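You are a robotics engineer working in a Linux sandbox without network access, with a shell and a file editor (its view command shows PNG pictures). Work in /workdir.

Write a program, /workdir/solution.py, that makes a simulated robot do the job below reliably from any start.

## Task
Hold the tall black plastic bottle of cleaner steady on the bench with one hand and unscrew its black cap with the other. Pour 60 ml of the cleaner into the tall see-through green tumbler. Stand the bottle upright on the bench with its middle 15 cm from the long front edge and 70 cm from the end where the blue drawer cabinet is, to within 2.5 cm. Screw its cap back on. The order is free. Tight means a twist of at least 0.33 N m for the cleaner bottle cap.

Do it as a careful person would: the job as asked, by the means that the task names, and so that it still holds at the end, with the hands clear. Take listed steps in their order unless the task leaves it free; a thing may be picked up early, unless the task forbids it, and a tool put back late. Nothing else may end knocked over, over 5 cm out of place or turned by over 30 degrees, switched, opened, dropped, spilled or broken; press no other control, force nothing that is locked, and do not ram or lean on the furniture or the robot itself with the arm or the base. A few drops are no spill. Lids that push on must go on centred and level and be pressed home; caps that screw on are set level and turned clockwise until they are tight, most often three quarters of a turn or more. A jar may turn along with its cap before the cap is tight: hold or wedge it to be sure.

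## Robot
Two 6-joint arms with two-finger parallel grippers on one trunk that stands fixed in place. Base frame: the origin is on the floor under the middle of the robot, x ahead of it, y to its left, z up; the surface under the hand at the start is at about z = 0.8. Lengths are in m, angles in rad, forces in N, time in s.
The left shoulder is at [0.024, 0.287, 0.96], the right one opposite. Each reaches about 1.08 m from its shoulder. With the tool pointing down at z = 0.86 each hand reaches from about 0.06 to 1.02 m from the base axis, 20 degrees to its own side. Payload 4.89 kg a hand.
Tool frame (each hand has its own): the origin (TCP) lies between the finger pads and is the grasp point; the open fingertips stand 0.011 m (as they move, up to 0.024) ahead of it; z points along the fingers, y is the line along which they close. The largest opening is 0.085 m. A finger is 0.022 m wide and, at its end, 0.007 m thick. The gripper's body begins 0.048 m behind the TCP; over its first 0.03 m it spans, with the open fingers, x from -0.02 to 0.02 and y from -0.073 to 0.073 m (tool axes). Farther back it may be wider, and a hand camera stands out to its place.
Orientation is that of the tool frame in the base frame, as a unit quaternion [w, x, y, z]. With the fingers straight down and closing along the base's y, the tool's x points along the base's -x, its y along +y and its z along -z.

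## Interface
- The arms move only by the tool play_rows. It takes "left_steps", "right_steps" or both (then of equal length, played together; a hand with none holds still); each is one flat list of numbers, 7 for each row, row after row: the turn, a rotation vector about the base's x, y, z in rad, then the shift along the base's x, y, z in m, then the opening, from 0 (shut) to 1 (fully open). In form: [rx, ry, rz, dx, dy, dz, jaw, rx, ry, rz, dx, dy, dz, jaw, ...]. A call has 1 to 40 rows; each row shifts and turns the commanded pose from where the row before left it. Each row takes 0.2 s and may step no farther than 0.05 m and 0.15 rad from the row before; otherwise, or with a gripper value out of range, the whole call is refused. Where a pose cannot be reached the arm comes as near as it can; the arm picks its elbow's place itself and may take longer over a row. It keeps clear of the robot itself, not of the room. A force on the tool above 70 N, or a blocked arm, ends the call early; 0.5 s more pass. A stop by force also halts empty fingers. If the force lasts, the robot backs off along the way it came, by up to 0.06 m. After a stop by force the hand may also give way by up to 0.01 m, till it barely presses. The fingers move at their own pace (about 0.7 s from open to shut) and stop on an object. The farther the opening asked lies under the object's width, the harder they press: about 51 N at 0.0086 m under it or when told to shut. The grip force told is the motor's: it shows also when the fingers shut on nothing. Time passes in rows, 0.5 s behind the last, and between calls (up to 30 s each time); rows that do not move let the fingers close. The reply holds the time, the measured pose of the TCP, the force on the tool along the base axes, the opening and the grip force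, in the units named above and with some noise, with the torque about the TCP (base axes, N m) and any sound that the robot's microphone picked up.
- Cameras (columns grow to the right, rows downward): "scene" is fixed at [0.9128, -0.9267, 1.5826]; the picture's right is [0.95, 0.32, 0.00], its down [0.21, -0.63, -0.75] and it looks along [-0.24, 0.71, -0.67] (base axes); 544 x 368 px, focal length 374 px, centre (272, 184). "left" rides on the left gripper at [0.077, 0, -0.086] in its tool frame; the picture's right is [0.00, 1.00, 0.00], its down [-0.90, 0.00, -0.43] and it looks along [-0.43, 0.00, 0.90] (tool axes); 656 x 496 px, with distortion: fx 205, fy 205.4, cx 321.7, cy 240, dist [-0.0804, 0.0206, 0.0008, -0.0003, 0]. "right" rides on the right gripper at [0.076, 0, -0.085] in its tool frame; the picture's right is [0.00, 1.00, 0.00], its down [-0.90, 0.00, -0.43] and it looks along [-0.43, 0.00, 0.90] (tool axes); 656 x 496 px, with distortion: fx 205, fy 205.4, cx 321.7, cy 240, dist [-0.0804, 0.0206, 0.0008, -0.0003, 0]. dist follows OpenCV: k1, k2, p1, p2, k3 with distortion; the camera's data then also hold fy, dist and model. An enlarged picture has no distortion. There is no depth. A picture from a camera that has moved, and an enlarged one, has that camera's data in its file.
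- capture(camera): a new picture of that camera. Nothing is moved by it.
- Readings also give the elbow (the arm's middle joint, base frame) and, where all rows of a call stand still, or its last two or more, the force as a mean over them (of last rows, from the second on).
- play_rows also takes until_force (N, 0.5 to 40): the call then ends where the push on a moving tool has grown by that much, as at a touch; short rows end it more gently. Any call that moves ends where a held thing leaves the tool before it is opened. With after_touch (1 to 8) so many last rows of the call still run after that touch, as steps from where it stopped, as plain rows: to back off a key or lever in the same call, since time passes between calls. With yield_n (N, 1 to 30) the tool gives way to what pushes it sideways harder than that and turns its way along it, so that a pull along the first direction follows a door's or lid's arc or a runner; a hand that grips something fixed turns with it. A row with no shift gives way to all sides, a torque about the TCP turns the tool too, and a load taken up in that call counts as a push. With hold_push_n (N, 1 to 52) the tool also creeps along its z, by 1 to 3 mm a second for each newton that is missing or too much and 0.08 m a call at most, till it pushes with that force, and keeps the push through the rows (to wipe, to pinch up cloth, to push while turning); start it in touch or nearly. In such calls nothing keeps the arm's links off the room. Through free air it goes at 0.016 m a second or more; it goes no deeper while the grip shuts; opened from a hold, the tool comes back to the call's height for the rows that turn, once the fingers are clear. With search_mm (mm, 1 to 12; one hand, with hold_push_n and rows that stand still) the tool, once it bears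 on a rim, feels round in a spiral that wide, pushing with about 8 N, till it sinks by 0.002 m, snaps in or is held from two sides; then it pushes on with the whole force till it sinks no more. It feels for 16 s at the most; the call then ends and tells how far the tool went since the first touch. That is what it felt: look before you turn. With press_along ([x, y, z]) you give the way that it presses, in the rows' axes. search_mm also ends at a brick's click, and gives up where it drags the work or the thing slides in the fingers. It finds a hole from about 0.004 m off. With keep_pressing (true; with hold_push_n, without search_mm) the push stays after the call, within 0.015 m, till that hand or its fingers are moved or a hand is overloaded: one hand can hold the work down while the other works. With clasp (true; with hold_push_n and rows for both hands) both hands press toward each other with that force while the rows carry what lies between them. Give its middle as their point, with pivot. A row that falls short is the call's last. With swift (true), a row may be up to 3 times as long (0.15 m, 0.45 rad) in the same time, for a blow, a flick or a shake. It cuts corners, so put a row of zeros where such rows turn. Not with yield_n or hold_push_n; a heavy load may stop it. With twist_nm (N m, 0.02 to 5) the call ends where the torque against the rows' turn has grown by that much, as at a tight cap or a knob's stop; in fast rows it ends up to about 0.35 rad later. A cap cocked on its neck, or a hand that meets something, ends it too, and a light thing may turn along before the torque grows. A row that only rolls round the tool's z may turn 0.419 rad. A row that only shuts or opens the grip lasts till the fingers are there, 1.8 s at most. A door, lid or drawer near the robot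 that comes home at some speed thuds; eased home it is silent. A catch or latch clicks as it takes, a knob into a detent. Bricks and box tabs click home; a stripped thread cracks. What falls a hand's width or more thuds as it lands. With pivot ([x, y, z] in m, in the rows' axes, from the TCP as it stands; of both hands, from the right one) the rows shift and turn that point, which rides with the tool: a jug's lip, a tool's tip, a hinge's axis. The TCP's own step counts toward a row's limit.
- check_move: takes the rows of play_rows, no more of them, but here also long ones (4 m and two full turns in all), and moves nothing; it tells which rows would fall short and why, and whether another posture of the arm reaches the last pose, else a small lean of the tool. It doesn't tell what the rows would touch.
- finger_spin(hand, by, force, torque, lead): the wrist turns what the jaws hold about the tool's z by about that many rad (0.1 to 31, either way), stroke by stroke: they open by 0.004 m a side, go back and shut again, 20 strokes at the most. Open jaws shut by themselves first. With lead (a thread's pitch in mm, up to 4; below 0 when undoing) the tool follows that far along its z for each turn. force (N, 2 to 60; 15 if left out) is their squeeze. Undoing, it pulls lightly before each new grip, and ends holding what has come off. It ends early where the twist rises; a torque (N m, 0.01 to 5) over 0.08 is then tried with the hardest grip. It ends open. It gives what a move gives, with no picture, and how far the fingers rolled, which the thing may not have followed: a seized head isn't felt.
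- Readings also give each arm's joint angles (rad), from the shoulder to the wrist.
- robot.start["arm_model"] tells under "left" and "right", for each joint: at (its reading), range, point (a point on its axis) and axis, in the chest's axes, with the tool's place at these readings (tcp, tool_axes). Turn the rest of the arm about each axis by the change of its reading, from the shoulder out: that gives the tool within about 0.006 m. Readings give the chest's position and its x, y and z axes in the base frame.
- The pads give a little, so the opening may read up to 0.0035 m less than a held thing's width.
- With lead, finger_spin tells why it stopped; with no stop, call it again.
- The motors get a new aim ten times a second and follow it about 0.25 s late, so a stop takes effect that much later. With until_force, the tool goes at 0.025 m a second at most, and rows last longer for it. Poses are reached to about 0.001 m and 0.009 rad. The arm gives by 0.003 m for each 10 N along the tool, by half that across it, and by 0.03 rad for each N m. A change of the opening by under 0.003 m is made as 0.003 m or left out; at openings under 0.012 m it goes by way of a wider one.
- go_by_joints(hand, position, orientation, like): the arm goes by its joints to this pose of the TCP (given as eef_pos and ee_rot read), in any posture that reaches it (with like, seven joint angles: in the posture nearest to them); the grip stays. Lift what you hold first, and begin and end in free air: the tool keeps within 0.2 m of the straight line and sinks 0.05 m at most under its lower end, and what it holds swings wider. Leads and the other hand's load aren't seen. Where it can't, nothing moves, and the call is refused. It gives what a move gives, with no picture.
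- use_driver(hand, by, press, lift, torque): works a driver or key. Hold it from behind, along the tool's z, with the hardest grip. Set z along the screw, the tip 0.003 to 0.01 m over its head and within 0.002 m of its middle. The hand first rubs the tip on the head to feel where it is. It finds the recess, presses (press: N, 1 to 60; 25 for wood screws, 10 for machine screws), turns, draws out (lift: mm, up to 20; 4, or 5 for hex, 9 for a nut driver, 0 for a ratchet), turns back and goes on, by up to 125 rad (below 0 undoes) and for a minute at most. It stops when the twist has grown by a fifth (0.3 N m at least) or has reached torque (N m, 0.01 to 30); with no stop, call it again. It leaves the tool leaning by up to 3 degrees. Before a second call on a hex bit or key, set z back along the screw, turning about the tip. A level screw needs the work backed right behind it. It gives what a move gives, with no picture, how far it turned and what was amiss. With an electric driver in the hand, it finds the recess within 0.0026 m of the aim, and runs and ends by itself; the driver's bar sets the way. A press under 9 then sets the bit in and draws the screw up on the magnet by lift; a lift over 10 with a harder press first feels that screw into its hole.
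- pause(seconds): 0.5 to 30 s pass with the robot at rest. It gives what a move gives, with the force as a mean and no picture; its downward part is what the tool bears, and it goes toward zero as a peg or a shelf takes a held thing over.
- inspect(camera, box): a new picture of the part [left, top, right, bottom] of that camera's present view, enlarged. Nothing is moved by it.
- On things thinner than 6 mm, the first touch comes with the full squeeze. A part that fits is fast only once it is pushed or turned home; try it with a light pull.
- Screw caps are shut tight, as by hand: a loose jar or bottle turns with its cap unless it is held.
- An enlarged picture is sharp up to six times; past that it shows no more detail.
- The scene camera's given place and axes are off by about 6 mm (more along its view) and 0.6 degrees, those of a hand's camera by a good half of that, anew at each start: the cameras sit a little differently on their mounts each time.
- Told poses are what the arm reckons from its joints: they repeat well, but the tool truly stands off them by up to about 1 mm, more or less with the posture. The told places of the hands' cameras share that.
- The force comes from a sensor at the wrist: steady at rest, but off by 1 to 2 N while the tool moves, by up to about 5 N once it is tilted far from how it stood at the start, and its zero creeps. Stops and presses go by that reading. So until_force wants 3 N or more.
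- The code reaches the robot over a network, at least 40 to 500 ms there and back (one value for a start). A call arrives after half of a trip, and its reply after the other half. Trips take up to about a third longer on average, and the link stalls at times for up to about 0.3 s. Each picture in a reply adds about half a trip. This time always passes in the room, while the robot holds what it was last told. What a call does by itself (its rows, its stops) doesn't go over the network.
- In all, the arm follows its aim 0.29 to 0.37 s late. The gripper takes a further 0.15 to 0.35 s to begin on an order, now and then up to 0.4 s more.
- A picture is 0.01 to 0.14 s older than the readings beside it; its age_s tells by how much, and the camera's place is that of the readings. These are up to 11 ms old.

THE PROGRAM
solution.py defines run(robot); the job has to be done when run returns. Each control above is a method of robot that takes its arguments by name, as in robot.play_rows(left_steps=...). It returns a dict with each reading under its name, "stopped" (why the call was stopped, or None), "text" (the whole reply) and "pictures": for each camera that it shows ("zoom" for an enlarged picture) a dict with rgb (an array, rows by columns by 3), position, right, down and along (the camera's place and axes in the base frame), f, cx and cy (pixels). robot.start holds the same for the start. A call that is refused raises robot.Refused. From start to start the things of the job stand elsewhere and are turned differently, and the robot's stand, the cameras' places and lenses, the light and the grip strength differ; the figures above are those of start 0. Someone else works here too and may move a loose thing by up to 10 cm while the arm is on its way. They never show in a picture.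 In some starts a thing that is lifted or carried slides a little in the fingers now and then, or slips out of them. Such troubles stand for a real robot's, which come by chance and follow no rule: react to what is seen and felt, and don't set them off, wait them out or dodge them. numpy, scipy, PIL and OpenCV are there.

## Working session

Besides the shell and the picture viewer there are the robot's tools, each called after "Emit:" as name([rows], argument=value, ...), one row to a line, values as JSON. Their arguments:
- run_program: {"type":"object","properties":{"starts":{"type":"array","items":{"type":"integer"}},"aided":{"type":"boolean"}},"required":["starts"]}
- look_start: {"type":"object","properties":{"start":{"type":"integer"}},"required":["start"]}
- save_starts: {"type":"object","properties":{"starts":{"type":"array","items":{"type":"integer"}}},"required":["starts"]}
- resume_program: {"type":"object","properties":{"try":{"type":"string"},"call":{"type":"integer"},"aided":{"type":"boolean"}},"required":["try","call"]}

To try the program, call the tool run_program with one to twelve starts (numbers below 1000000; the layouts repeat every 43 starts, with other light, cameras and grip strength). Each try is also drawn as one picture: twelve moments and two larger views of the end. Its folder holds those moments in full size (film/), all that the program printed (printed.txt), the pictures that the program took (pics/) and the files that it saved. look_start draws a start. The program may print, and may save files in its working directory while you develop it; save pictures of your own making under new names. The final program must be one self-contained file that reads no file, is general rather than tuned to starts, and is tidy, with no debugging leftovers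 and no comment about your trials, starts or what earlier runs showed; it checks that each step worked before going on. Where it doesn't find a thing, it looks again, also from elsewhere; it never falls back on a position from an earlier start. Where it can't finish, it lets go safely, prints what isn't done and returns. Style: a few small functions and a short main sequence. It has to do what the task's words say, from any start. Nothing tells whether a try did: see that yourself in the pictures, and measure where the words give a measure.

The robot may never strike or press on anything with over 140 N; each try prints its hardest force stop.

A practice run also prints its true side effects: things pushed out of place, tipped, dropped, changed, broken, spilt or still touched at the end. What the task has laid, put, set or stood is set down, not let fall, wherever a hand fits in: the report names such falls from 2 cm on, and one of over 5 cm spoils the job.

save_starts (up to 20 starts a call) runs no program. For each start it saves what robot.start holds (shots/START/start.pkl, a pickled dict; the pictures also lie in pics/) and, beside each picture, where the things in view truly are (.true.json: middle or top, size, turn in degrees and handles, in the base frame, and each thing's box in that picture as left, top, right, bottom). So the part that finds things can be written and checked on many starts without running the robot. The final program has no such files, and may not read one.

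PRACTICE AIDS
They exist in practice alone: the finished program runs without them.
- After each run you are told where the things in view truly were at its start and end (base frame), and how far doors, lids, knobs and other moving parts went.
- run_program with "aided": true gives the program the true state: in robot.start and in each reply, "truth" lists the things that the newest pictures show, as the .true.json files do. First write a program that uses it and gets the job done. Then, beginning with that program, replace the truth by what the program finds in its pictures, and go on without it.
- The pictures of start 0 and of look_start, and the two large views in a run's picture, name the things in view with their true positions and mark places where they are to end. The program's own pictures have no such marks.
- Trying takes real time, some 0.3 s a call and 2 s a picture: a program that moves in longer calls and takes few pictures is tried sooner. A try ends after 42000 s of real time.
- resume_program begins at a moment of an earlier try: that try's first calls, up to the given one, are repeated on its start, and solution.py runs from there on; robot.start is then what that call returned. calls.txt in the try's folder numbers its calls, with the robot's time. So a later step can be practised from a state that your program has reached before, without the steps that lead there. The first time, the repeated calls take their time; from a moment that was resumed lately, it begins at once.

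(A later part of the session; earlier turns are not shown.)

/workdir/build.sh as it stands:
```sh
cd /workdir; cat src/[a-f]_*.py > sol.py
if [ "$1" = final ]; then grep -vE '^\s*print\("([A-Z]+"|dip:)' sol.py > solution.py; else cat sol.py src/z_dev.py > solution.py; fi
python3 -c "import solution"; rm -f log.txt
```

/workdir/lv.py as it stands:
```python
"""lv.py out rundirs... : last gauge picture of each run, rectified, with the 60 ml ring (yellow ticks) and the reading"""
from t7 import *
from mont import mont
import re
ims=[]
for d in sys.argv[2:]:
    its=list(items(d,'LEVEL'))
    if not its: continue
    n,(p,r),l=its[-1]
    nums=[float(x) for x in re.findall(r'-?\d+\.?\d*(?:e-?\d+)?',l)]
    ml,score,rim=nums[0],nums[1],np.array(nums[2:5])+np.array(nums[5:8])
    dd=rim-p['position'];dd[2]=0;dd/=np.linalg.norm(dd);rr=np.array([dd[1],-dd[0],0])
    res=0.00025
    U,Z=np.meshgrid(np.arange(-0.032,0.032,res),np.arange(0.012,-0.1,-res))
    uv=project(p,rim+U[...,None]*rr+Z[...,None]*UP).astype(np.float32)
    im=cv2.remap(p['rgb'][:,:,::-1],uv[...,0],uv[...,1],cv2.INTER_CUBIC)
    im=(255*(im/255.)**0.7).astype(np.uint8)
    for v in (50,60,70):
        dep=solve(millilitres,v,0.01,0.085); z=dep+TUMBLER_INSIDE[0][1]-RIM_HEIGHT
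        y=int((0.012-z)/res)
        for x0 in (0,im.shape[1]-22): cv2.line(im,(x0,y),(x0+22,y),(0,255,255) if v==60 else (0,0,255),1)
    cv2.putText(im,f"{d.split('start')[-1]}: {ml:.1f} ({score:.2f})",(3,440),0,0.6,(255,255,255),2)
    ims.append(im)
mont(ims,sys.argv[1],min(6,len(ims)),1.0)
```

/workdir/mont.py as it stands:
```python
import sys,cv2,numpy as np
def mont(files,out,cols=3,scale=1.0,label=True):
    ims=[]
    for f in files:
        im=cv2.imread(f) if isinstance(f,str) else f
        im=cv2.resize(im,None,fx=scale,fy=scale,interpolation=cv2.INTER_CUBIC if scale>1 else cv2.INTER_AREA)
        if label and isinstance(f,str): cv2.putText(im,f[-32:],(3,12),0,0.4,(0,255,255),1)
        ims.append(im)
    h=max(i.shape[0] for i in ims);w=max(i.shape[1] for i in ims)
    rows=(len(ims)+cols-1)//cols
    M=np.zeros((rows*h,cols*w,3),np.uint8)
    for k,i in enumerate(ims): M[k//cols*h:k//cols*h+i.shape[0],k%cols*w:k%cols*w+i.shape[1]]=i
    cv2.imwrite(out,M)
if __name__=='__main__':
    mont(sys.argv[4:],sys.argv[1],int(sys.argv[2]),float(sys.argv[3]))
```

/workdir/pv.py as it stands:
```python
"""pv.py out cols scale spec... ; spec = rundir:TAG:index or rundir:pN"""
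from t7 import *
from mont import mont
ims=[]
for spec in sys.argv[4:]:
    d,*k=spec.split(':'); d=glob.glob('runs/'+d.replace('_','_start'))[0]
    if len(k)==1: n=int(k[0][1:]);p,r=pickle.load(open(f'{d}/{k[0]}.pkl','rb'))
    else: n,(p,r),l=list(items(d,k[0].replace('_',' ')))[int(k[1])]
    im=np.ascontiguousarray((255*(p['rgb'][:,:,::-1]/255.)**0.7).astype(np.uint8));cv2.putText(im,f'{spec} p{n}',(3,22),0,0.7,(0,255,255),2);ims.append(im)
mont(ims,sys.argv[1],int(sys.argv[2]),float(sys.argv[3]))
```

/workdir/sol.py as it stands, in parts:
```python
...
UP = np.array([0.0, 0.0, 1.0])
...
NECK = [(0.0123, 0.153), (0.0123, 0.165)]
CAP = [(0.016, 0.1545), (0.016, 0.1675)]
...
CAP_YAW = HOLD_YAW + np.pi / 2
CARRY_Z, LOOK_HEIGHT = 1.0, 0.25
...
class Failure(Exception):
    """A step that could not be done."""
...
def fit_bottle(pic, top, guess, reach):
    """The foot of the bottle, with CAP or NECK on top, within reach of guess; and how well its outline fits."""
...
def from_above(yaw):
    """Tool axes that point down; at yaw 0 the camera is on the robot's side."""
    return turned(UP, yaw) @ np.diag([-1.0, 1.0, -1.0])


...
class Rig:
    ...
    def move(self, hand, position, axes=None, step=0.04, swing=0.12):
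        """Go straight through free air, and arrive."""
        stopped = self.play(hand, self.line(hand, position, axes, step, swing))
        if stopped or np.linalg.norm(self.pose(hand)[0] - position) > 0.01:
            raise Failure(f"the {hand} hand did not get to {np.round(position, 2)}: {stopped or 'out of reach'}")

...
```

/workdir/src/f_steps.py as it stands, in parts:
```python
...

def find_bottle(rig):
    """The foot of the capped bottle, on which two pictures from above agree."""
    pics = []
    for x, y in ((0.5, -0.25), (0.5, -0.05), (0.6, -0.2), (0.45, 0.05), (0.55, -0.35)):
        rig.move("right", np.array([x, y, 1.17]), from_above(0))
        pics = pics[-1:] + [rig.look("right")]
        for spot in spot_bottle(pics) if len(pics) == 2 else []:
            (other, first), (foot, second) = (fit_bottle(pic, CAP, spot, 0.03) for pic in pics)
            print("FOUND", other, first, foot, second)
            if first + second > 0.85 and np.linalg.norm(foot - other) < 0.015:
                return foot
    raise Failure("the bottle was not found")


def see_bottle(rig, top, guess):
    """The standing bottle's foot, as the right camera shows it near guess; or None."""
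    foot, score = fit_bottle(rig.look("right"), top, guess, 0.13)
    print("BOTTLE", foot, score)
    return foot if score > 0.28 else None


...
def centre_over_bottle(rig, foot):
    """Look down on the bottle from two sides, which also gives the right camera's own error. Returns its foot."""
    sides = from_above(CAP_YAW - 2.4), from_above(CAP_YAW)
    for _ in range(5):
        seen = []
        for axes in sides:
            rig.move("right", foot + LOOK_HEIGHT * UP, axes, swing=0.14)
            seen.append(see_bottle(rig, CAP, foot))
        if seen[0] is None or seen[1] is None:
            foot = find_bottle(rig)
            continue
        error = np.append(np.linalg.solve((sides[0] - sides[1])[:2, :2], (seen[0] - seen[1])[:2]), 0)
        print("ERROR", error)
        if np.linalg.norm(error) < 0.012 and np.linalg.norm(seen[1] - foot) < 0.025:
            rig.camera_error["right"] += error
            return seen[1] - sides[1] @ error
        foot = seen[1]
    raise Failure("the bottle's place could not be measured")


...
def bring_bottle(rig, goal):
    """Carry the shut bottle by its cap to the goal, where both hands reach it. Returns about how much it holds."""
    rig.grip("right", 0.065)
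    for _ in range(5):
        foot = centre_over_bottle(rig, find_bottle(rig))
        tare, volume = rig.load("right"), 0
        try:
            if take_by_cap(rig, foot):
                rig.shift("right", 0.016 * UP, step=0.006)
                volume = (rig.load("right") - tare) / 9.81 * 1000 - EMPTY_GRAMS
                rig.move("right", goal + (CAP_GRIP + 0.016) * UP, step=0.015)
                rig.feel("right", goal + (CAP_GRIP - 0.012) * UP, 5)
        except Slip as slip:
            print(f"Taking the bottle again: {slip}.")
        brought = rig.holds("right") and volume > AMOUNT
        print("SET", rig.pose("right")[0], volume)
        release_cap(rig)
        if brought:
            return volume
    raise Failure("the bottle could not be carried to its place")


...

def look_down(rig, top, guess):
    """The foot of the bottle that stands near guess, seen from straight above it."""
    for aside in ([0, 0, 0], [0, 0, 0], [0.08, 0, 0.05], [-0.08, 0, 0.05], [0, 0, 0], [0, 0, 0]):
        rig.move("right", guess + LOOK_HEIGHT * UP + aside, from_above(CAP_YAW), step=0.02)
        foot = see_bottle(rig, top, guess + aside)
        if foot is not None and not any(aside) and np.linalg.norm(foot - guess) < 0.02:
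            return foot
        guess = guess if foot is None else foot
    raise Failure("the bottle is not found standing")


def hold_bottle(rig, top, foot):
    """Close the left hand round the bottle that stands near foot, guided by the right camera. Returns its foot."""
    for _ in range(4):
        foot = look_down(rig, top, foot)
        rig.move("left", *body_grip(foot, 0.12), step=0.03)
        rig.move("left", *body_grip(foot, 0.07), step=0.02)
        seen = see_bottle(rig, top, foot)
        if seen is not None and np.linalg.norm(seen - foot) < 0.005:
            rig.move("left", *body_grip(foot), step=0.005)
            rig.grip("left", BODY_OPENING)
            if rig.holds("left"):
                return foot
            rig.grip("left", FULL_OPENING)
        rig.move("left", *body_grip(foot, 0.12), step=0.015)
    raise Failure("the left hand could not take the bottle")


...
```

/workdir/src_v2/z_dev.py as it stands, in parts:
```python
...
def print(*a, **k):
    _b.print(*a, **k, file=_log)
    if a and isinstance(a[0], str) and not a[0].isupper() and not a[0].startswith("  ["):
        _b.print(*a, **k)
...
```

```bash
cd /workdir; cat > ed.py <<'E'
def sub(p,pairs):
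    s=open(p).read()
    for a,b in pairs:
        assert s.count(a)==1,(p,a,s.count(a))
        s=s.replace(a,b)
    open(p,'w').write(s)
def between(p,a,b,new):
    s=open(p).read(); i=s.index(a); j=s.index(b,i) if b else len(s)
    open(p,'w').write(s[:i]+new+s[j:])
E
python3 - <<'E'
from ed import *
p='src/f_steps.py'
between(p,'def look_down(','def hold_bottle(','''def look_down(rig, top, guess):
    """The foot of the bottle, seen from straight above; it is looked for near guess first."""
    for _ in range(5):
        rig.move("right", guess + LOOK_HEIGHT * UP, from_above(CAP_YAW), step=0.02)
        foot = see_bottle(rig, top, guess)
        if foot is not None and np.linalg.norm(foot - guess) < 0.015:
            return foot
        guess = find_bottle(rig, top) if foot is None else foot
    raise Failure("the bottle's place could not be measured")


''')
sub(p,[('''def find_bottle(rig):
    """The foot of the capped bottle, on which two pictures from above agree."""''','''def find_bottle(rig, top):
    """The foot of the bottle, with CAP or NECK on top, on which two pictures from above agree."""'''),
('(fit_bottle(pic, CAP, spot, 0.03)','(fit_bottle(pic, top, spot, 0.03)'),
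('raise Failure("the bottle was not found")','raise Failure("the bottle was not found standing")'),
('top, guess, 0.13)','top, guess, 0.03)'),
('            foot = find_bottle(rig)\n','            foot = find_bottle(rig, CAP)\n'),
('centre_over_bottle(rig, find_bottle(rig))','centre_over_bottle(rig, find_bottle(rig, CAP))'),
])
E
sh build.sh; cat > rep.py <<'E'
"""rep.py pattern : short summary of runs"""
import glob,re,sys,numpy as np
for d in sorted(glob.glob(sys.argv[1]),key=lambda s:(s.split('_')[0],int(s.split('start')[1]))):
    L=open(d+'/log.txt').read()
    f=lambda pat:re.findall(pat,L,re.M)
    v=lambda s:np.round(np.array(s.split(),float)*1000).astype(int).tolist()
    print(d[5:],'dips',[(int(a),int(float(b)),c[:4]) for a,b,c in f(r'^dip: volume (\d+) expected (\S+) level (\S+)')],'stand',[v(s)[:2] for s in f(r'^STAND \[(.*?)\]')],'seat',[(v(a),v(b)) for a,b in f(r'^SEATED \[(.*?)\] \[(.*?)\]')],'spin',f(r'^SPIN .*? (-?\d+\.\d+) \['),'minB',min(float(x) for x in f(r'^BOTTLE .*\] (\S+)')),len(f('^BOTTLE')),'minNEAR',round(min([float(x) for x in f(r'^NEAR .*\] (\S+)')] or [0]),2),f(r'^(?:Taking|Trouble|Not|The ).*'))
E
```

```text
(no output)
```

Emit:
run_program(starts=[12,13,16,21,22,23,24,25], aided=true)

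```text
start 12: the program ran to its end; ended at 322 s after 148 calls; force stops 0; side effects: none; picture: runs/025_start12/film.png
truly, at the start (base frame, m): cleaner bottle middle [0.494, 0.044, 0.882], turned -79.0 degrees; rinse tumbler middle [0.897, 0.168, 0.846], turned -90.0 degrees; front bench strip top [0.48, 0.0, 0.8], turned -90.0 degrees; cleaner bottle cap middle [0.494, 0.044, 0.962], turned -79.0 degrees; spout cap middle [0.868, -0.315, 0.931], turned -90.0 degrees
truly, at the end (base frame, m): cleaner bottle middle [0.481, -0.095, 0.882], turned -94.0 degrees; rinse tumbler middle [0.897, 0.168, 0.846], turned -90.0 degrees; front bench strip top [0.48, 0.0, 0.8], turned -90.0 degrees; cleaner bottle cap middle [0.481, -0.095, 0.962], turned -72.0 degrees; airbrush handle middle [0.707, 0.074, 0.806], turned -6.0 degrees; big cleaning brush middle [0.739, -0.08, 0.804], turned -4.0 degrees; small cleaning brush middle [0.724, -0.067, 0.803], turned -51.0 degrees; airbrush body middle [0.756, 0.053, 0.808], turned 101.0 degrees; air valve middle [0.736, 0.119, 0.806], turned 51.0 degrees; small plastic cup middle [0.767, -0.002, 0.816], turned -90.0 degrees; spring guide middle [0.756, 0.102, 0.805], turned 9.0 degrees; paper towel middle [0.775, 0.018, 0.802], its own corners [[0.65, 0.156, 0.8], [0.647, -0.098, 0.8], [0.899, -0.127, 0.8], [0.893, 0.14, 0.834]], 100% lying open; needle guide middle [0.779, 0.111, 0.803], turned -174.0 degrees; wooden clay tool middle [0.774, -0.149, 0.805], turned -94.0 degrees; blue paintbrush middle [0.789, -0.086, 0.803], turned -58.0 degrees; steel pick middle [0.781, -0.167, 0.803], turned -85.0 degrees
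truly, parts that move: turntable plate turns from 0 (shut) to 360 (open) degrees: 0 at the start, 0 to 0 on the way, 0 at the end; regulator knob turns from 0 (shut) to 280 (open) degrees: 0 at the start, 0 to 0 on the way, 0 at the end; compressor power key slides from 0 (shut) to 2 (open) mm: -0 at the start, -0 to -0 on the way, -0 at the end; spray trigger slides from 0 (shut) to 3 (open) mm: -0 at the start, -0 to -0 on the way, -0 at the end; pliers handle turns from 0 (shut) to 28 (open) degrees: -0 at the start, -0 to -0 on the way, -0 at the end
dip: volume 245 expected 30.0 level 29.888352729624895
dip: volume 215 expected 29.6 level 56.90230067455943
Poured 57 ml.
Done.

start 13: the program ran to its end; ended at 367 s after 147 calls; force stops 0; side effects: none; picture: runs/025_start13/film.png
truly, at the start (base frame, m): cleaner bottle middle [0.534, -0.058, 0.882], turned -96.0 degrees; rinse tumbler middle [0.947, 0.068, 0.846], turned -90.0 degrees; front bench strip top [0.53, -0.1, 0.8], turned -90.0 degrees; cleaner bottle cap middle [0.534, -0.058, 0.962], turned -96.0 degrees
truly, at the end (base frame, m): cleaner bottle middle [0.533, -0.202, 0.882], turned -94.0 degrees; rinse tumbler middle [0.947, 0.068, 0.846], turned -90.0 degrees; front bench strip top [0.53, -0.1, 0.8], turned -90.0 degrees; cleaner bottle cap middle [0.533, -0.202, 0.962], turned -97.0 degrees; airbrush handle middle [0.757, -0.026, 0.806], turned -6.0 degrees; big cleaning brush middle [0.789, -0.18, 0.804], turned -4.0 degrees; small cleaning brush middle [0.774, -0.167, 0.803], turned -51.0 degrees; airbrush body middle [0.806, -0.047, 0.808], turned 101.0 degrees; small plastic cup middle [0.817, -0.102, 0.816], turned -90.0 degrees; air valve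 middle [0.786, 0.019, 0.806], turned 51.0 degrees; spring guide middle [0.806, 0.002, 0.805], turned 9.0 degrees; paper towel middle [0.825, -0.082, 0.803], its own corners [[0.7, 0.056, 0.8], [0.697, -0.198, 0.8], [0.949, -0.227, 0.8], [0.944, 0.04, 0.833]], 100% lying open; wooden clay tool middle [0.824, -0.249, 0.805], turned -94.0 degrees; needle guide middle [0.829, 0.011, 0.803], turned -174.0 degrees; blue paintbrush middle [0.839, -0.186, 0.803], turned -58.0 degrees; steel pick middle [0.831, -0.267, 0.803], turned -85.0 degrees
truly, parts that move: turntable plate turns from 0 (shut) to 360 (open) degrees: 0 at the start, 0 to 0 on the way, 0 at the end; spray trigger slides from 0 (shut) to 3 (open) mm: -0 at the start, -0 to -0 on the way, -0 at the end; regulator knob turns from 0 (shut) to 280 (open) degrees: 0 at the start, 0 to 0 on the way, 0 at the end; compressor power key slides from 0 (shut) to 2 (open) mm: -0 at the start, -0 to -0 on the way, -0 at the end; pliers handle turns from 0 (shut) to 28 (open) degrees: -0 at the start, -0 to -0 on the way, -0 at the end
dip: volume 191 expected 30.0 level 41.97171332906617
dip: volume 166 expected 17.5 level 57.97996355313125
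Poured 58 ml.
Done.

start 16: the program ran to its end; ended at 348 s after 162 calls; force stops 0; side effects: none; picture: runs/025_start16/film.png
truly, at the start (base frame, m): cleaner bottle middle [0.551, -0.019, 0.882], turned -149.0 degrees; rinse tumbler middle [0.947, 0.118, 0.846], turned -90.0 degrees; front bench strip top [0.53, -0.05, 0.8], turned -90.0 degrees; cleaner bottle cap middle [0.551, -0.019, 0.962], turned -149.0 degrees
truly, at the end (base frame, m): cleaner bottle middle [0.533, -0.144, 0.882], turned -166.0 degrees; rinse tumbler middle [0.947, 0.118, 0.846], turned -90.0 degrees; front bench strip top [0.53, -0.05, 0.8], turned -90.0 degrees; cleaner bottle cap middle [0.533, -0.144, 0.962], turned -151.0 degrees; airbrush handle middle [0.757, 0.024, 0.806], turned -6.0 degrees; big cleaning brush middle [0.789, -0.13, 0.804], turned -4.0 degrees; small cleaning brush middle [0.774, -0.117, 0.803], turned -51.0 degrees; airbrush body middle [0.806, 0.003, 0.808], turned 101.0 degrees; air valve middle [0.786, 0.069, 0.806], turned 51.0 degrees; small plastic cup middle [0.817, -0.052, 0.816], turned -90.0 degrees; paper towel middle [0.825, -0.032, 0.803], its own corners [[0.7, 0.106, 0.8], [0.697, -0.148, 0.8], [0.949, -0.177, 0.8], [0.944, 0.09, 0.833]], 100% lying open; needle guide middle [0.829, 0.061, 0.803], turned -174.0 degrees; wooden clay tool middle [0.824, -0.199, 0.805], turned -94.0 degrees; blue paintbrush middle [0.839, -0.136, 0.803], turned -58.0 degrees; steel pick middle [0.831, -0.217, 0.803], turned -85.0 degrees; sculpting spatula middle [0.839, -0.228, 0.802], turned -84.0 degrees
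truly, parts that move: turntable plate turns from 0 (shut) to 360 (open) degrees: 0 at the start, 0 to 0 on the way, 0 at the end; pliers handle turns from 0 (shut) to 28 (open) degrees: -0 at the start, -0 to -0 on the way, -0 at the end; regulator knob turns from 0 (shut) to 280 (open) degrees: 0 at the start, 0 to 0 on the way, 0 at the end; spray trigger slides from 0 (shut) to 3 (open) mm: -0 at the start, -0 to -0 on the way, -0 at the end
dip: volume 191 expected 30.0 level 27.854494079754648
dip: volume 160 expected 31.6 level 55.56403948068317
dip: volume 127 expected 3.9 level 63.18507223613869
Poured 63 ml.
Done.

start 21: the program ran to its end; ended at 326 s after 148 calls; force stops 0; side effects: none; picture: runs/025_start21/film.png
truly, at the start (base frame, m): cleaner bottle middle [0.504, 0.068, 0.882], turned 155.0 degrees; rinse tumbler middle [0.897, 0.168, 0.846], turned -90.0 degrees; front bench strip top [0.48, 0.0, 0.8], turned -90.0 degrees; cleaner bottle cap middle [0.504, 0.068, 0.962], turned 155.0 degrees
truly, at the end (base frame, m): cleaner bottle middle [0.485, -0.107, 0.882], turned 159.0 degrees; rinse tumbler middle [0.897, 0.168, 0.846], turned -90.0 degrees; front bench strip top [0.48, 0.0, 0.8], turned -90.0 degrees; cleaner bottle cap middle [0.485, -0.107, 0.962], turned 156.0 degrees; airbrush handle middle [0.707, 0.074, 0.806], turned -6.0 degrees; big cleaning brush middle [0.739, -0.08, 0.804], turned -4.0 degrees; small cleaning brush middle [0.724, -0.067, 0.803], turned -51.0 degrees; airbrush body middle [0.756, 0.053, 0.808], turned 101.0 degrees; small plastic cup middle [0.767, -0.002, 0.816], turned -90.0 degrees; air valve middle [0.736, 0.119, 0.806], turned 51.0 degrees; paper towel middle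 [0.775, 0.018, 0.803], its own corners [[0.65, 0.156, 0.8], [0.647, -0.098, 0.8], [0.899, -0.127, 0.8], [0.894, 0.14, 0.833]], 100% lying open; spring guide middle [0.756, 0.102, 0.805], turned 9.0 degrees; wooden clay tool middle [0.774, -0.149, 0.805], turned -94.0 degrees; needle guide middle [0.779, 0.111, 0.803], turned -174.0 degrees; blue paintbrush middle [0.789, -0.086, 0.803], turned -58.0 degrees; steel pick middle [0.781, -0.167, 0.803], turned -85.0 degrees
truly, parts that move: turntable plate turns from 0 (shut) to 360 (open) degrees: 0 at the start, 0 to 0 on the way, 0 at the end; regulator knob turns from 0 (shut) to 280 (open) degrees: 0 at the start, 0 to 0 on the way, 0 at the end; spray trigger slides from 0 (shut) to 3 (open) mm: -0 at the start, -0 to -0 on the way, -0 at the end; pliers handle turns from 0 (shut) to 28 (open) degrees: -0 at the start, -0 to -0 on the way, -0 at the end
dip: volume 191 expected 30.0 level 29.66092901744362
dip: volume 160 expected 29.8 level 59.88101987119905
Poured 60 ml.
Done.

start 22: the program ran to its end; ended at 312 s after 148 calls; force stops 0; side effects: none; picture: runs/025_start22/film.png
truly, at the start (base frame, m): cleaner bottle middle [0.45, -0.04, 0.882], turned 36.0 degrees; rinse tumbler middle [0.847, 0.068, 0.846], turned -90.0 degrees; front bench strip top [0.43, -0.1, 0.8], turned -90.0 degrees; cleaner bottle cap middle [0.45, -0.04, 0.962], turned 36.0 degrees
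truly, at the end (base frame, m): cleaner bottle middle [0.432, -0.208, 0.882], turned 35.0 degrees; rinse tumbler middle [0.847, 0.068, 0.846], turned -90.0 degrees; front bench strip top [0.43, -0.1, 0.8], turned -90.0 degrees; cleaner bottle cap middle [0.432, -0.208, 0.962], turned 37.0 degrees; airbrush handle middle [0.657, -0.026, 0.806], turned -6.0 degrees; big cleaning brush middle [0.689, -0.18, 0.804], turned -4.0 degrees; small cleaning brush middle [0.674, -0.167, 0.803], turned -51.0 degrees; airbrush body middle [0.706, -0.047, 0.808], turned 101.0 degrees; small plastic cup middle [0.717, -0.102, 0.816], turned -90.0 degrees; air valve middle [0.686, 0.019, 0.806], turned 51.0 degrees; paper towel middle [0.725, -0.082, 0.803], its own corners [[0.6, 0.056, 0.8], [0.597, -0.198, 0.8], [0.849, -0.227, 0.8], [0.844, 0.04, 0.833]], 100% lying open; wooden clay tool middle [0.724, -0.249, 0.805], turned -94.0 degrees; needle guide middle [0.729, 0.011, 0.803], turned -174.0 degrees; blue paintbrush middle [0.739, -0.186, 0.803], turned -58.0 degrees; steel pick middle [0.731, -0.267, 0.803], turned -85.0 degrees; sculpting spatula middle [0.739, -0.278, 0.802], turned -84.0 degrees
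truly, parts that move: turntable plate turns from 0 (shut) to 360 (open) degrees: 0 at the start, 0 to 0 on the way, 0 at the end; spray trigger slides from 0 (shut) to 3 (open) mm: -0 at the start, -0 to -0 on the way, -0 at the end; regulator knob turns from 0 (shut) to 280 (open) degrees: 0 at the start, 0 to 0 on the way, 0 at the end; drain lever turns from 0 (shut) to 90 (open) degrees: -0 at the start, -0 to -0 on the way, -0 at the end; compressor power key slides from 0 (shut) to 2 (open) mm: -0 at the start, -0 to -0 on the way, -0 at the end; pliers handle turns from 0 (shut) to 28 (open) degrees: -0 at the start, -0 to -0 on the way, -0 at the end
dip: volume 199 expected 30.0 level 30.34428286312406
dip: volume 169 expected 29.2 level 58.79233751207622
Poured 59 ml.
Done.

start 23: the program ran to its end; ended at 347 s after 162 calls; force stops 0; side effects: none; picture: runs/025_start23/film.png
truly, at the start (base frame, m): cleaner bottle middle [0.532, 0.094, 0.882], turned 96.0 degrees; rinse tumbler middle [0.947, 0.218, 0.846], turned -90.0 degrees; front bench strip top [0.53, 0.05, 0.8], turned -90.0 degrees; cleaner bottle cap middle [0.532, 0.094, 0.962], turned 96.0 degrees; airbrush handle middle [0.757, 0.124, 0.806], turned -6.0 degrees; air valve middle [0.786, 0.169, 0.806], turned 51.0 degrees
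truly, at the end (base frame, m): cleaner bottle middle [0.534, -0.052, 0.882], turned 86.0 degrees; rinse tumbler middle [0.947, 0.218, 0.846], turned -90.0 degrees; front bench strip top [0.53, 0.05, 0.8], turned -90.0 degrees; cleaner bottle cap middle [0.534, -0.052, 0.962], turned 90.0 degrees; airbrush handle middle [0.757, 0.124, 0.806], turned -6.0 degrees; big cleaning brush middle [0.789, -0.03, 0.804], turned -4.0 degrees; small cleaning brush middle [0.774, -0.017, 0.803], turned -51.0 degrees; airbrush body middle [0.806, 0.103, 0.808], turned 101.0 degrees; small plastic cup middle [0.817, 0.048, 0.816], turned -90.0 degrees; air valve middle [0.786, 0.169, 0.806], turned 51.0 degrees; spring guide middle [0.806, 0.152, 0.805], turned 9.0 degrees; paper towel middle [0.825, 0.068, 0.802], its own corners [[0.7, 0.206, 0.8], [0.697, -0.048, 0.8], [0.949, -0.077, 0.8], [0.943, 0.19, 0.833]], 100% lying open; wooden clay tool middle [0.824, -0.099, 0.805], turned -94.0 degrees; needle guide middle [0.829, 0.161, 0.803], turned -174.0 degrees; blue paintbrush middle [0.839, -0.036, 0.803], turned -58.0 degrees; steel pick middle [0.831, -0.117, 0.803], turned -85.0 degrees
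truly, parts that move: turntable plate turns from 0 (shut) to 360 (open) degrees: 0 at the start, 0 to 0 on the way, 0 at the end; spray trigger slides from 0 (shut) to 3 (open) mm: -0 at the start, -0 to -0 on the way, -0 at the end; regulator knob turns from 0 (shut) to 280 (open) degrees: 0 at the start, 0 to 0 on the way, 0 at the end; pliers handle turns from 0 (shut) to 28 (open) degrees: -0 at the start, -0 to -0 on the way, -0 at the end
dip: volume 259 expected 30.0 level None
dip: volume 218 expected 28.0 level 52.91677259836195
dip: volume 196 expected 6.6 level 58.79233751207622
Poured 59 ml.
Done.

start 24: the program ran to its end; ended at 387 s after 192 calls; force stops 0; side effects: none; picture: runs/025_start24/film.png
truly, at the start (base frame, m): cleaner bottle middle [0.563, 0.006, 0.882], turned -95.0 degrees; rinse tumbler middle [0.947, 0.119, 0.846], turned -90.0 degrees; front bench strip top [0.53, -0.05, 0.8], turned -90.0 degrees; cleaner bottle cap middle [0.563, 0.006, 0.962], turned -95.0 degrees; spray trigger middle [0.825, 0.55, 0.897], slid to -0.0 (shut 0.0, open 0.003); whole airbrush middle [0.814, 0.55, 0.877], turned -90.0 degrees; air hose middle [0.795, 0.548, 0.813]; regulator knob middle [0.991, 0.5, 0.984], turned to 0.0 degrees (shut 0.0, open 280.0); blue paint bottle cap middle [0.965, 0.295, 0.865], turned -90.0 degrees; needle case middle [0.834, 0.145, 0.808], turned 69.0 degrees; green paint jar cap middle [0.947, 0.186, 0.872], turned -15.0 degrees; airbrush stand middle [0.825, 0.56, 0.846], turned -90.0 degrees; big cleaning brush middle [0.789, -0.13, 0.804], turned -4.0 degrees; small cleaning brush middle [0.774, -0.117, 0.803], turned -51.0 degrees
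truly, at the end (base frame, m): cleaner bottle middle [0.537, -0.148, 0.882], turned -94.0 degrees; rinse tumbler middle [0.947, 0.119, 0.846], turned -90.0 degrees; front bench strip top [0.53, -0.05, 0.8], turned -90.0 degrees; cleaner bottle cap middle [0.537, -0.148, 0.962], turned -96.0 degrees; airbrush handle middle [0.757, 0.024, 0.806], turned -6.0 degrees; big cleaning brush middle [0.789, -0.13, 0.804], turned -4.0 degrees; small cleaning brush middle [0.774, -0.117, 0.803], turned -51.0 degrees; airbrush body middle [0.806, 0.003, 0.808], turned 101.0 degrees; small plastic cup middle [0.817, -0.052, 0.816], turned -90.0 degrees; air valve middle [0.786, 0.069, 0.806], turned 51.0 degrees; spring guide middle [0.806, 0.052, 0.805], turned 9.0 degrees; paper towel middle [0.825, -0.031, 0.803], its own corners [[0.7, 0.106, 0.8], [0.697, -0.148, 0.8], [0.949, -0.177, 0.8], [0.943, 0.09, 0.833]], 100% lying open; wooden clay tool middle [0.824, -0.199, 0.805], turned -94.0 degrees; needle guide middle [0.829, 0.061, 0.803], turned -174.0 degrees; blue paintbrush middle [0.839, -0.136, 0.803], turned -58.0 degrees; steel pick middle [0.831, -0.217, 0.803], turned -85.0 degrees
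truly, parts that move: spray trigger slides from 0 (shut) to 3 (open) mm: -0 at the start, -0 to -0 on the way, -0 at the end; regulator knob turns from 0 (shut) to 280 (open) degrees: 0 at the start, 0 to 0 on the way, 0 at the end; turntable plate turns from 0 (shut) to 360 (open) degrees: 0 at the start, 0 to 0 on the way, 0 at the end; pliers handle turns from 0 (shut) to 28 (open) degrees: -0 at the start, -0 to -0 on the way, -0 at the end
Taking the bottle again: the right hand lost its hold.
dip: volume 183 expected 30.0 level 32.18248146325081
dip: volume 154 expected 27.3 level 59.06391641411805
Poured 59 ml.
Done.

start 25: the program ran to its end; ended at 416 s after 181 calls; force stops 0; side effects: none; picture: runs/025_start25/film.png
truly, at the start (base frame, m): cleaner bottle middle [0.53, -0.058, 0.882], turned -133.0 degrees; rinse tumbler middle [0.897, 0.068, 0.846], turned -90.0 degrees; front bench strip top [0.48, -0.1, 0.8], turned -90.0 degrees; cleaner bottle cap middle [0.53, -0.058, 0.962], turned -133.0 degrees; spout cap middle [0.868, -0.415, 0.931], turned -90.0 degrees; wooden clay tool middle [0.774, -0.249, 0.805], turned -94.0 degrees; sculpting spatula middle [0.789, -0.278, 0.802], turned -84.0 degrees; steel pick middle [0.781, -0.267, 0.803], turned -85.0 degrees; pliers handle middle [0.804, -0.298, 0.806], turned to -0.0 degrees (shut 0.0, open 28.0); pliers middle [0.797, -0.314, 0.805], turned -73.0 degrees; wash bottle middle [0.905, -0.415, 0.885], turned -90.0 degrees; small cleaning brush middle [0.724, -0.167, 0.803], turned -51.0 degrees; soft side of the wash bottle middle [0.905, -0.452, 0.866], slid to -0.0 (shut 0.0, open 0.005); big cleaning brush middle [0.739, -0.18, 0.804], turned -4.0 degrees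; paper scrap middle [0.842, -0.236, 0.801], its own corners [[0.831, -0.223, 0.8], [0.831, -0.246, 0.801], [0.855, -0.248, 0.801], [0.849, -0.232, 0.8]], 100% lying open; blue paintbrush middle [0.789, -0.186, 0.803], turned -58.0 degrees
truly, at the end (base frame, m): cleaner bottle middle [0.483, -0.191, 0.882], turned -129.0 degrees; rinse tumbler middle [0.897, 0.068, 0.846], turned -90.0 degrees; front bench strip top [0.48, -0.1, 0.8], turned -90.0 degrees; cleaner bottle cap middle [0.483, -0.191, 0.962], turned -134.0 degrees; airbrush handle middle [0.707, -0.026, 0.806], turned -6.0 degrees; big cleaning brush middle [0.739, -0.18, 0.804], turned -4.0 degrees; airbrush body middle [0.756, -0.047, 0.808], turned 101.0 degrees; air valve middle [0.736, 0.019, 0.806], turned 51.0 degrees; small plastic cup middle [0.767, -0.102, 0.816], turned -90.0 degrees; spring guide middle [0.756, 0.002, 0.805], turned 9.0 degrees; paper towel middle [0.775, -0.082, 0.803], its own corners [[0.65, 0.056, 0.8], [0.647, -0.198, 0.8], [0.899, -0.227, 0.8], [0.894, 0.04, 0.833]], 100% lying open; needle guide middle [0.779, 0.011, 0.803], turned -174.0 degrees; wooden clay tool middle [0.774, -0.249, 0.805], turned -94.0 degrees; blue paintbrush middle [0.789, -0.186, 0.803], turned -58.0 degrees; steel pick middle [0.781, -0.267, 0.803], turned -85.0 degrees; sculpting spatula middle [0.789, -0.278, 0.802], turned -84.0 degrees
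truly, parts that move: pliers handle turns from 0 (shut) to 28 (open) degrees: -0 at the start, -0 to -0 on the way, -0 at the end; soft side of the wash bottle slides from 0 (shut) to 5 (open) mm: -0 at the start, -0 to -0 on the way, -0 at the end; turntable plate turns from 0 (shut) to 360 (open) degrees: 0 at the start, 0 to 0 on the way, 0 at the end; spray trigger slides from 0 (shut) to 3 (open) mm: -0 at the start, -0 to -0 on the way, -0 at the end; regulator knob turns from 0 (shut) to 280 (open) degrees: 0 at the start, 0 to 0 on the way, 0 at the end; drain lever turns from 0 (shut) to 90 (open) degrees: -0 at the start, -0 to -0 on the way, -0 at the end; compressor power key slides from 0 (shut) to 2 (open) mm: -0 at the start, -0 to -0 on the way, -0 at the end
Taking the bottle again: the bottle's neck is not where it should be in the left hand.
dip: volume 197 expected 30.0 level 25.408051593716877
dip: volume 164 expected 34.1 level 53.44311530168954
dip: volume 128 expected 6.1 level 60.97602424293635
Poured 61 ml.
Done.
```

```bash
cd /workdir; python3 rep.py 'runs/025_*'; echo; sed -n '/^SPIN it/,/^dip/p' runs/025_start25/log.txt | sed "s/, 'tumbler.*//" | cut -c1-150 | head -24; echo; sed -n '/^LOAD/,/^SET/p' runs/025_start24/log.txt | sed "s/, 'tumbler.*//" | cut -c1-150 | head -14; python3 lv.py v/a.png runs/025_*; cat t11.py
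```

```text
025_start12 dips [(245, 30, '29.8'), (215, 29, '56.9')] stand [[-3, 4]] seat [([3, -1, -3], [0, 0, -4])] spin ['-8.727', '6.248'] minB 0.5185188 8 minNEAR 0.56 []
025_start13 dips [(191, 30, '41.9'), (166, 17, '57.9')] stand [[-3, 2]] seat [([1, -2, 4], [0, 0, 2])] spin ['-8.552', '6.126'] minB 0.49309638 8 minNEAR 0.59 []
025_start16 dips [(191, 30, '27.8'), (160, 31, '55.5'), (127, 3, '63.1')] stand [[-4, 2]] seat [([2, 0, 2], [3, 2, -4])] spin ['-8.552', '6.126'] minB 0.40763175 9 minNEAR 0.6 []
025_start21 dips [(191, 30, '29.6'), (160, 29, '59.8')] stand [[0, -3]] seat [([1, 0, 3], [1, 1, -1])] spin ['-8.727', '6.266'] minB 0.56460136 8 minNEAR 0.56 []
025_start22 dips [(199, 30, '30.3'), (169, 29, '58.7')] stand [[-4, -2]] seat [([2, 0, 1], [1, 1, -2])] spin ['-8.552', '6.126'] minB 0.57814217 8 minNEAR 0.62 []
025_start23 dips [(259, 30, 'None'), (218, 28, '52.9'), (196, 6, '58.7')] stand [[-1, 0]] seat [([-1, 1, 4], [-2, -1, 1])] spin ['-8.727', '6.056'] minB 0.40011343 8 minNEAR 0.6 []
025_start24 dips [(183, 30, '32.1'), (154, 27, '59.0')] stand [[-1, -5]] seat [([-5, 2, 5], [-1, -1, 1])] spin ['-8.552', '6.126'] minB 0.3342559 12 minNEAR 0.53 ['Taking the bottle again: the right hand lost its hold.']
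025_start25 dips [(197, 30, '25.4'), (164, 34, '53.4'), (128, 6, '60.9')] stand [[-1, 2], [-4, 6]] seat [([0, 0, 3], [1, 1, -1])] spin ['-8.552', '6.144'] minB 0.45088044 10 minNEAR 0.6 ["Taking the bottle again: the bottle's neck is not where it should be in the left hand."]

SPIN it has come off its thread and is still held -8.552 [ 0.4872 -0.1971  0.9871] 0.0324 0.0629
  [p96 t=174.0 left {' bottle': ([0.586, 0.076, 0.974], 3)
  [p97 t=174.0 left {' bottle': ([0.586, 0.075, 0.974], 3)
RIM [0.8978 0.0656 0.8915] [0.8943 0.0668 0.8927] 0.8666746020317078 0.16090928
  [p99 t=182.4 left {' bottle': ([0.802, -0.016, 0.966], 77)
PART neck [0.9081 0.0342 0.9814] [ 0.0198 -0.03   -0.0108] 0.22327736
  [p101 t=184.3 left {' bottle': ([0.801, -0.016, 0.985], 77)
PART neck [0.9197 0.0255 0.997 ] [ 0.0314 -0.0389 -0.0143] 0.22498968
Taking the bottle again: the bottle's neck is not where it should be in the left hand.
  [105 t=200.5 play_rows stopped: stopped in row 30 (left hand): the force on the tool changed by as much as was asked; the commanded pose now lies on
  [p109 t=207.3 right {' bottle': ([0.485, -0.194, 0.882], 0)
BOTTLE [ 0.4858 -0.194   0.8   ] 0.5952289
  [p112 t=210.2 right {' bottle': ([0.485, -0.194, 0.882], 0)
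BOTTLE [ 0.4858 -0.194   0.8   ] 0.56405395
STAND [-0.0008  0.0025  0.    ]
  [p118 t=227.3 left {' bottle': ([0.588, 0.073, 1.007], 0)
  [p119 t=227.3 left {' bottle': ([0.588, 0.073, 1.007], 0)
RIM [0.8978 0.0656 0.8915] [0.8942 0.0668 0.8929] 0.8665862083435059 0.16432369
  [p121 t=235.7 left {' bottle': ([0.831, 0.006, 0.974], 77)
PART neck [0.8888 0.0622 0.9925] [ 0.0007 -0.0008 -0.0005] 0.8551596
MOUTH [ 0.0899 -0.0005 -0.0099]
  [p122 t=235.7 left {' bottle': ([0.831, 0.006, 0.974], 77)
NEAR [0.8976 0.0677 0.8919] 0.6046207547187805
  [p124 t=238.6 left {' bottle': ([0.833, 0.008, 0.935], 77)

LOAD right 0.23750000000000002 0.37728470681966425
  [p46 t=58.6 right {' bottle': ([0.563, 0.006, 0.882], 0)
BOTTLE [0.565  0.0036 0.8   ] 0.3548826
  [p48 t=61.5 right {' bottle': ([0.563, 0.006, 0.882], 0)
BOTTLE [0.565  0.0031 0.8   ] 0.3342559
  [52 t=66.9 play_rows stopped: stopped in row 1 (right hand): the held thing left the tool; the commanded pose is now the measured one]
Taking the bottle again: the right hand lost its hold.
SET [0.5671 0.0046 0.9937] 0
LOAD right 0.30416666666666664 0.4703537380407313
  [p90 t=113.1 right {' bottle': ([0.562, 0.006, 0.882], 0)
BOTTLE [0.5671 0.0024 0.8   ] 0.3652477
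  [p92 t=116.1 right {' bottle': ([0.562, 0.006, 0.882], 0)
BOTTLE [0.5636 0.0004 0.8   ] 0.3370915
LOAD right 2.608333333333333 0.5648869110027441
from t7 import *
for d in sys.argv[1:]:
    lastc=lastb=None
    for n in sorted(int(re.search(r'p(\d+)\.pkl',f).group(1)) for f in glob.glob(d+'/p*.pkl')):
        r=pickle.load(open(f'{d}/p{n}.pkl','rb'))[1]
        tt={t['name']:t for t in r.get('truth',[])}
        if 'cleaner bottle cap' in tt and 0.025<r['right_width']<0.036:
            h,a=pose(r,'right');c=(tt['cleaner bottle cap']['centre']-h)@a*1000
            if lastc is None or np.abs(c-lastc).max()>1.6: print(d[-7:],n,r['time_s'],'cap',c,tt['cleaner bottle cap']['tilt']);lastc=c
        if 'cleaner bottle' in tt and 0.055<r['left_width']<0.07:
            h,a=pose(r,'left');c=(tt['cleaner bottle']['centre']-h)@a*1000
            if lastb is None or np.abs(c-lastb).max()>1.6: print(d[-7:],n,r['time_s'],'bottle',c,r['left_width']);lastb=c
```

View /workdir/v/a.png

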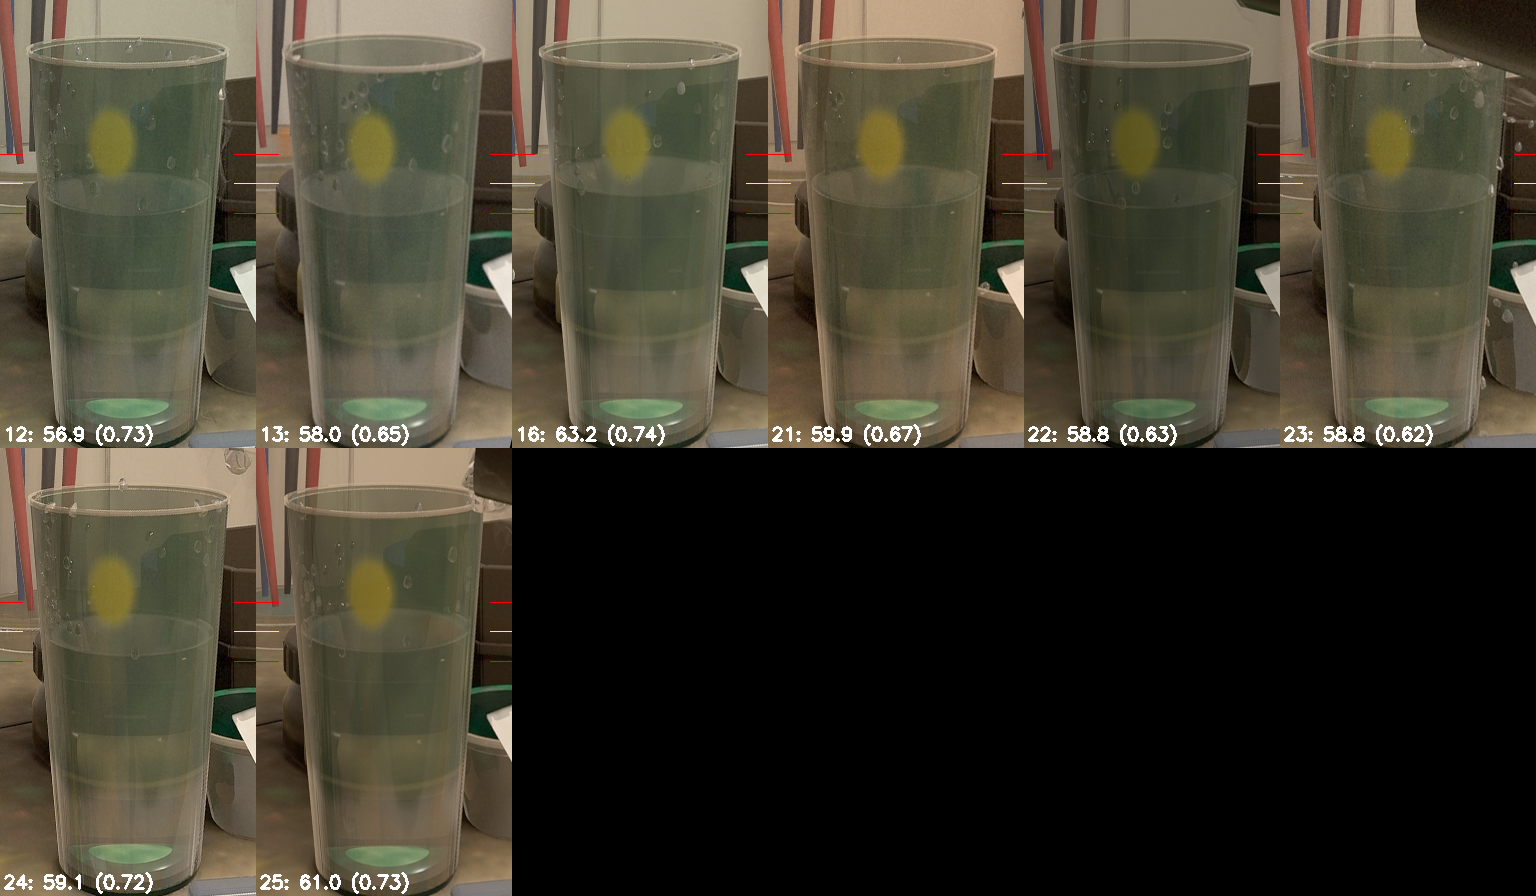

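```bash
cd /workdir; python3 pv.py v/a.png 2 1.0 025_23:LEVEL:0 025_23:LEVEL:1 025_23:LEVEL:-1 025_12:LEVEL:-1; grep -E '^(LEVEL|DIP|MOUTH|NEAR)' runs/025_start23/log.txt | cut -c1-120; python3 t11.py runs/025_start{12,16,24,25}
```

```text
MOUTH [ 0.0917 -0.0023 -0.019 ]
NEAR [0.9443 0.2242 0.8906] 0.6149106621742249
MOUTH [ 0.0917 -0.002  -0.0191]
NEAR [0.9439 0.2244 0.8912] 0.6679808497428894
LEVEL 27.18299970140622 0.20381397 [0.9439 0.2244 0.8912] [-0.0005 -0.0009  0.    ]
LEVEL 94.59812680343067 0.18331078 [0.9439 0.2244 0.8912] [-0.0006 -0.0011  0.    ]
DIP [np.float64(259.3), [1.3062, 1.4093, 1.5124, 1.5124, 1.5124, 1.5124, 1.5124, 1.5124, 1.5124, 1.5124, 1.5124, 1.5124,
MOUTH [ 0.0918 -0.0022 -0.019 ]
NEAR [0.9444 0.2243 0.8906] 0.6041243672370911
MOUTH [ 0.0919 -0.0021 -0.019 ]
NEAR [0.9444 0.2244 0.891 ] 0.6757027506828308
LEVEL 52.91677259836195 0.578855 [0.9444 0.2244 0.891 ] [-0.0006 -0.0011  0.0002]
DIP [217.8, [1.3062, 1.4328, 1.5593, 1.5593, 1.5593, 1.5593, 1.5593, 1.5593, 1.5593, 1.5593, 1.5593, 1.5593, 1.5593, 1.5
MOUTH [ 0.0918 -0.0022 -0.0191]
NEAR [0.9448 0.2243 0.8902] 0.6440683007240295
MOUTH [ 0.0921 -0.0021 -0.0186]
NEAR [0.9445 0.2244 0.8909] 0.6765168309211731
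LEVEL 58.79233751207622 0.61642784 [0.9445 0.2244 0.8909] [-0.0007 -0.0013  0.    ]
DIP [np.float64(195.7), [1.3062, 1.3925, 1.4787, 1.5649, 1.5649, 1.5649, 1.5649, 1.4787, 1.3925, 1.3062], np.float64(6.6
start12 96 168.2 cap [ 0.5  0.  15. ] 0
start12 96 168.2 bottle [ 6.8 -0.5 -8.4] 0.0648
start12 129 247.4 cap [ 0.3 -0.2 12.4] 1
start16 98 174.1 cap [-0.2 -0.6 12.6] 0
start16 98 174.1 bottle [ 7.2 -0.1 -9.3] 0.0651
start16 101 182.3 bottle [  6.6   0.4 -11.5] 0.0648
start16 143 278.2 cap [-0.  -0.7 17.9] 1
start16 150 288.0 bottle [ 8.  -0.5 -8.8] 0.0639
start24 140 225.0 cap [ 0.  -0.1 15.5] 1
start24 140 225.0 bottle [  6.3   1.  -10.9] 0.062
start24 180 314.9 bottle [  7.8   0.4 -13.5] 0.0615
start25 96 174.0 cap [ 0.5 -0.2 16.6] 1
start25 96 174.0 bottle [-25.8   0.3 -12.7] 0.0619
start25 99 182.4 bottle [-30.6   0.3 -13.6] 0.0619
start25 118 227.3 bottle [  6.9   0.3 -10. ] 0.0624
start25 133 261.3 bottle [  2.3   0.2 -14. ] 0.0619
start25 169 342.9 bottle [ 8.3 -0.3 -9.3] 0.0624
```

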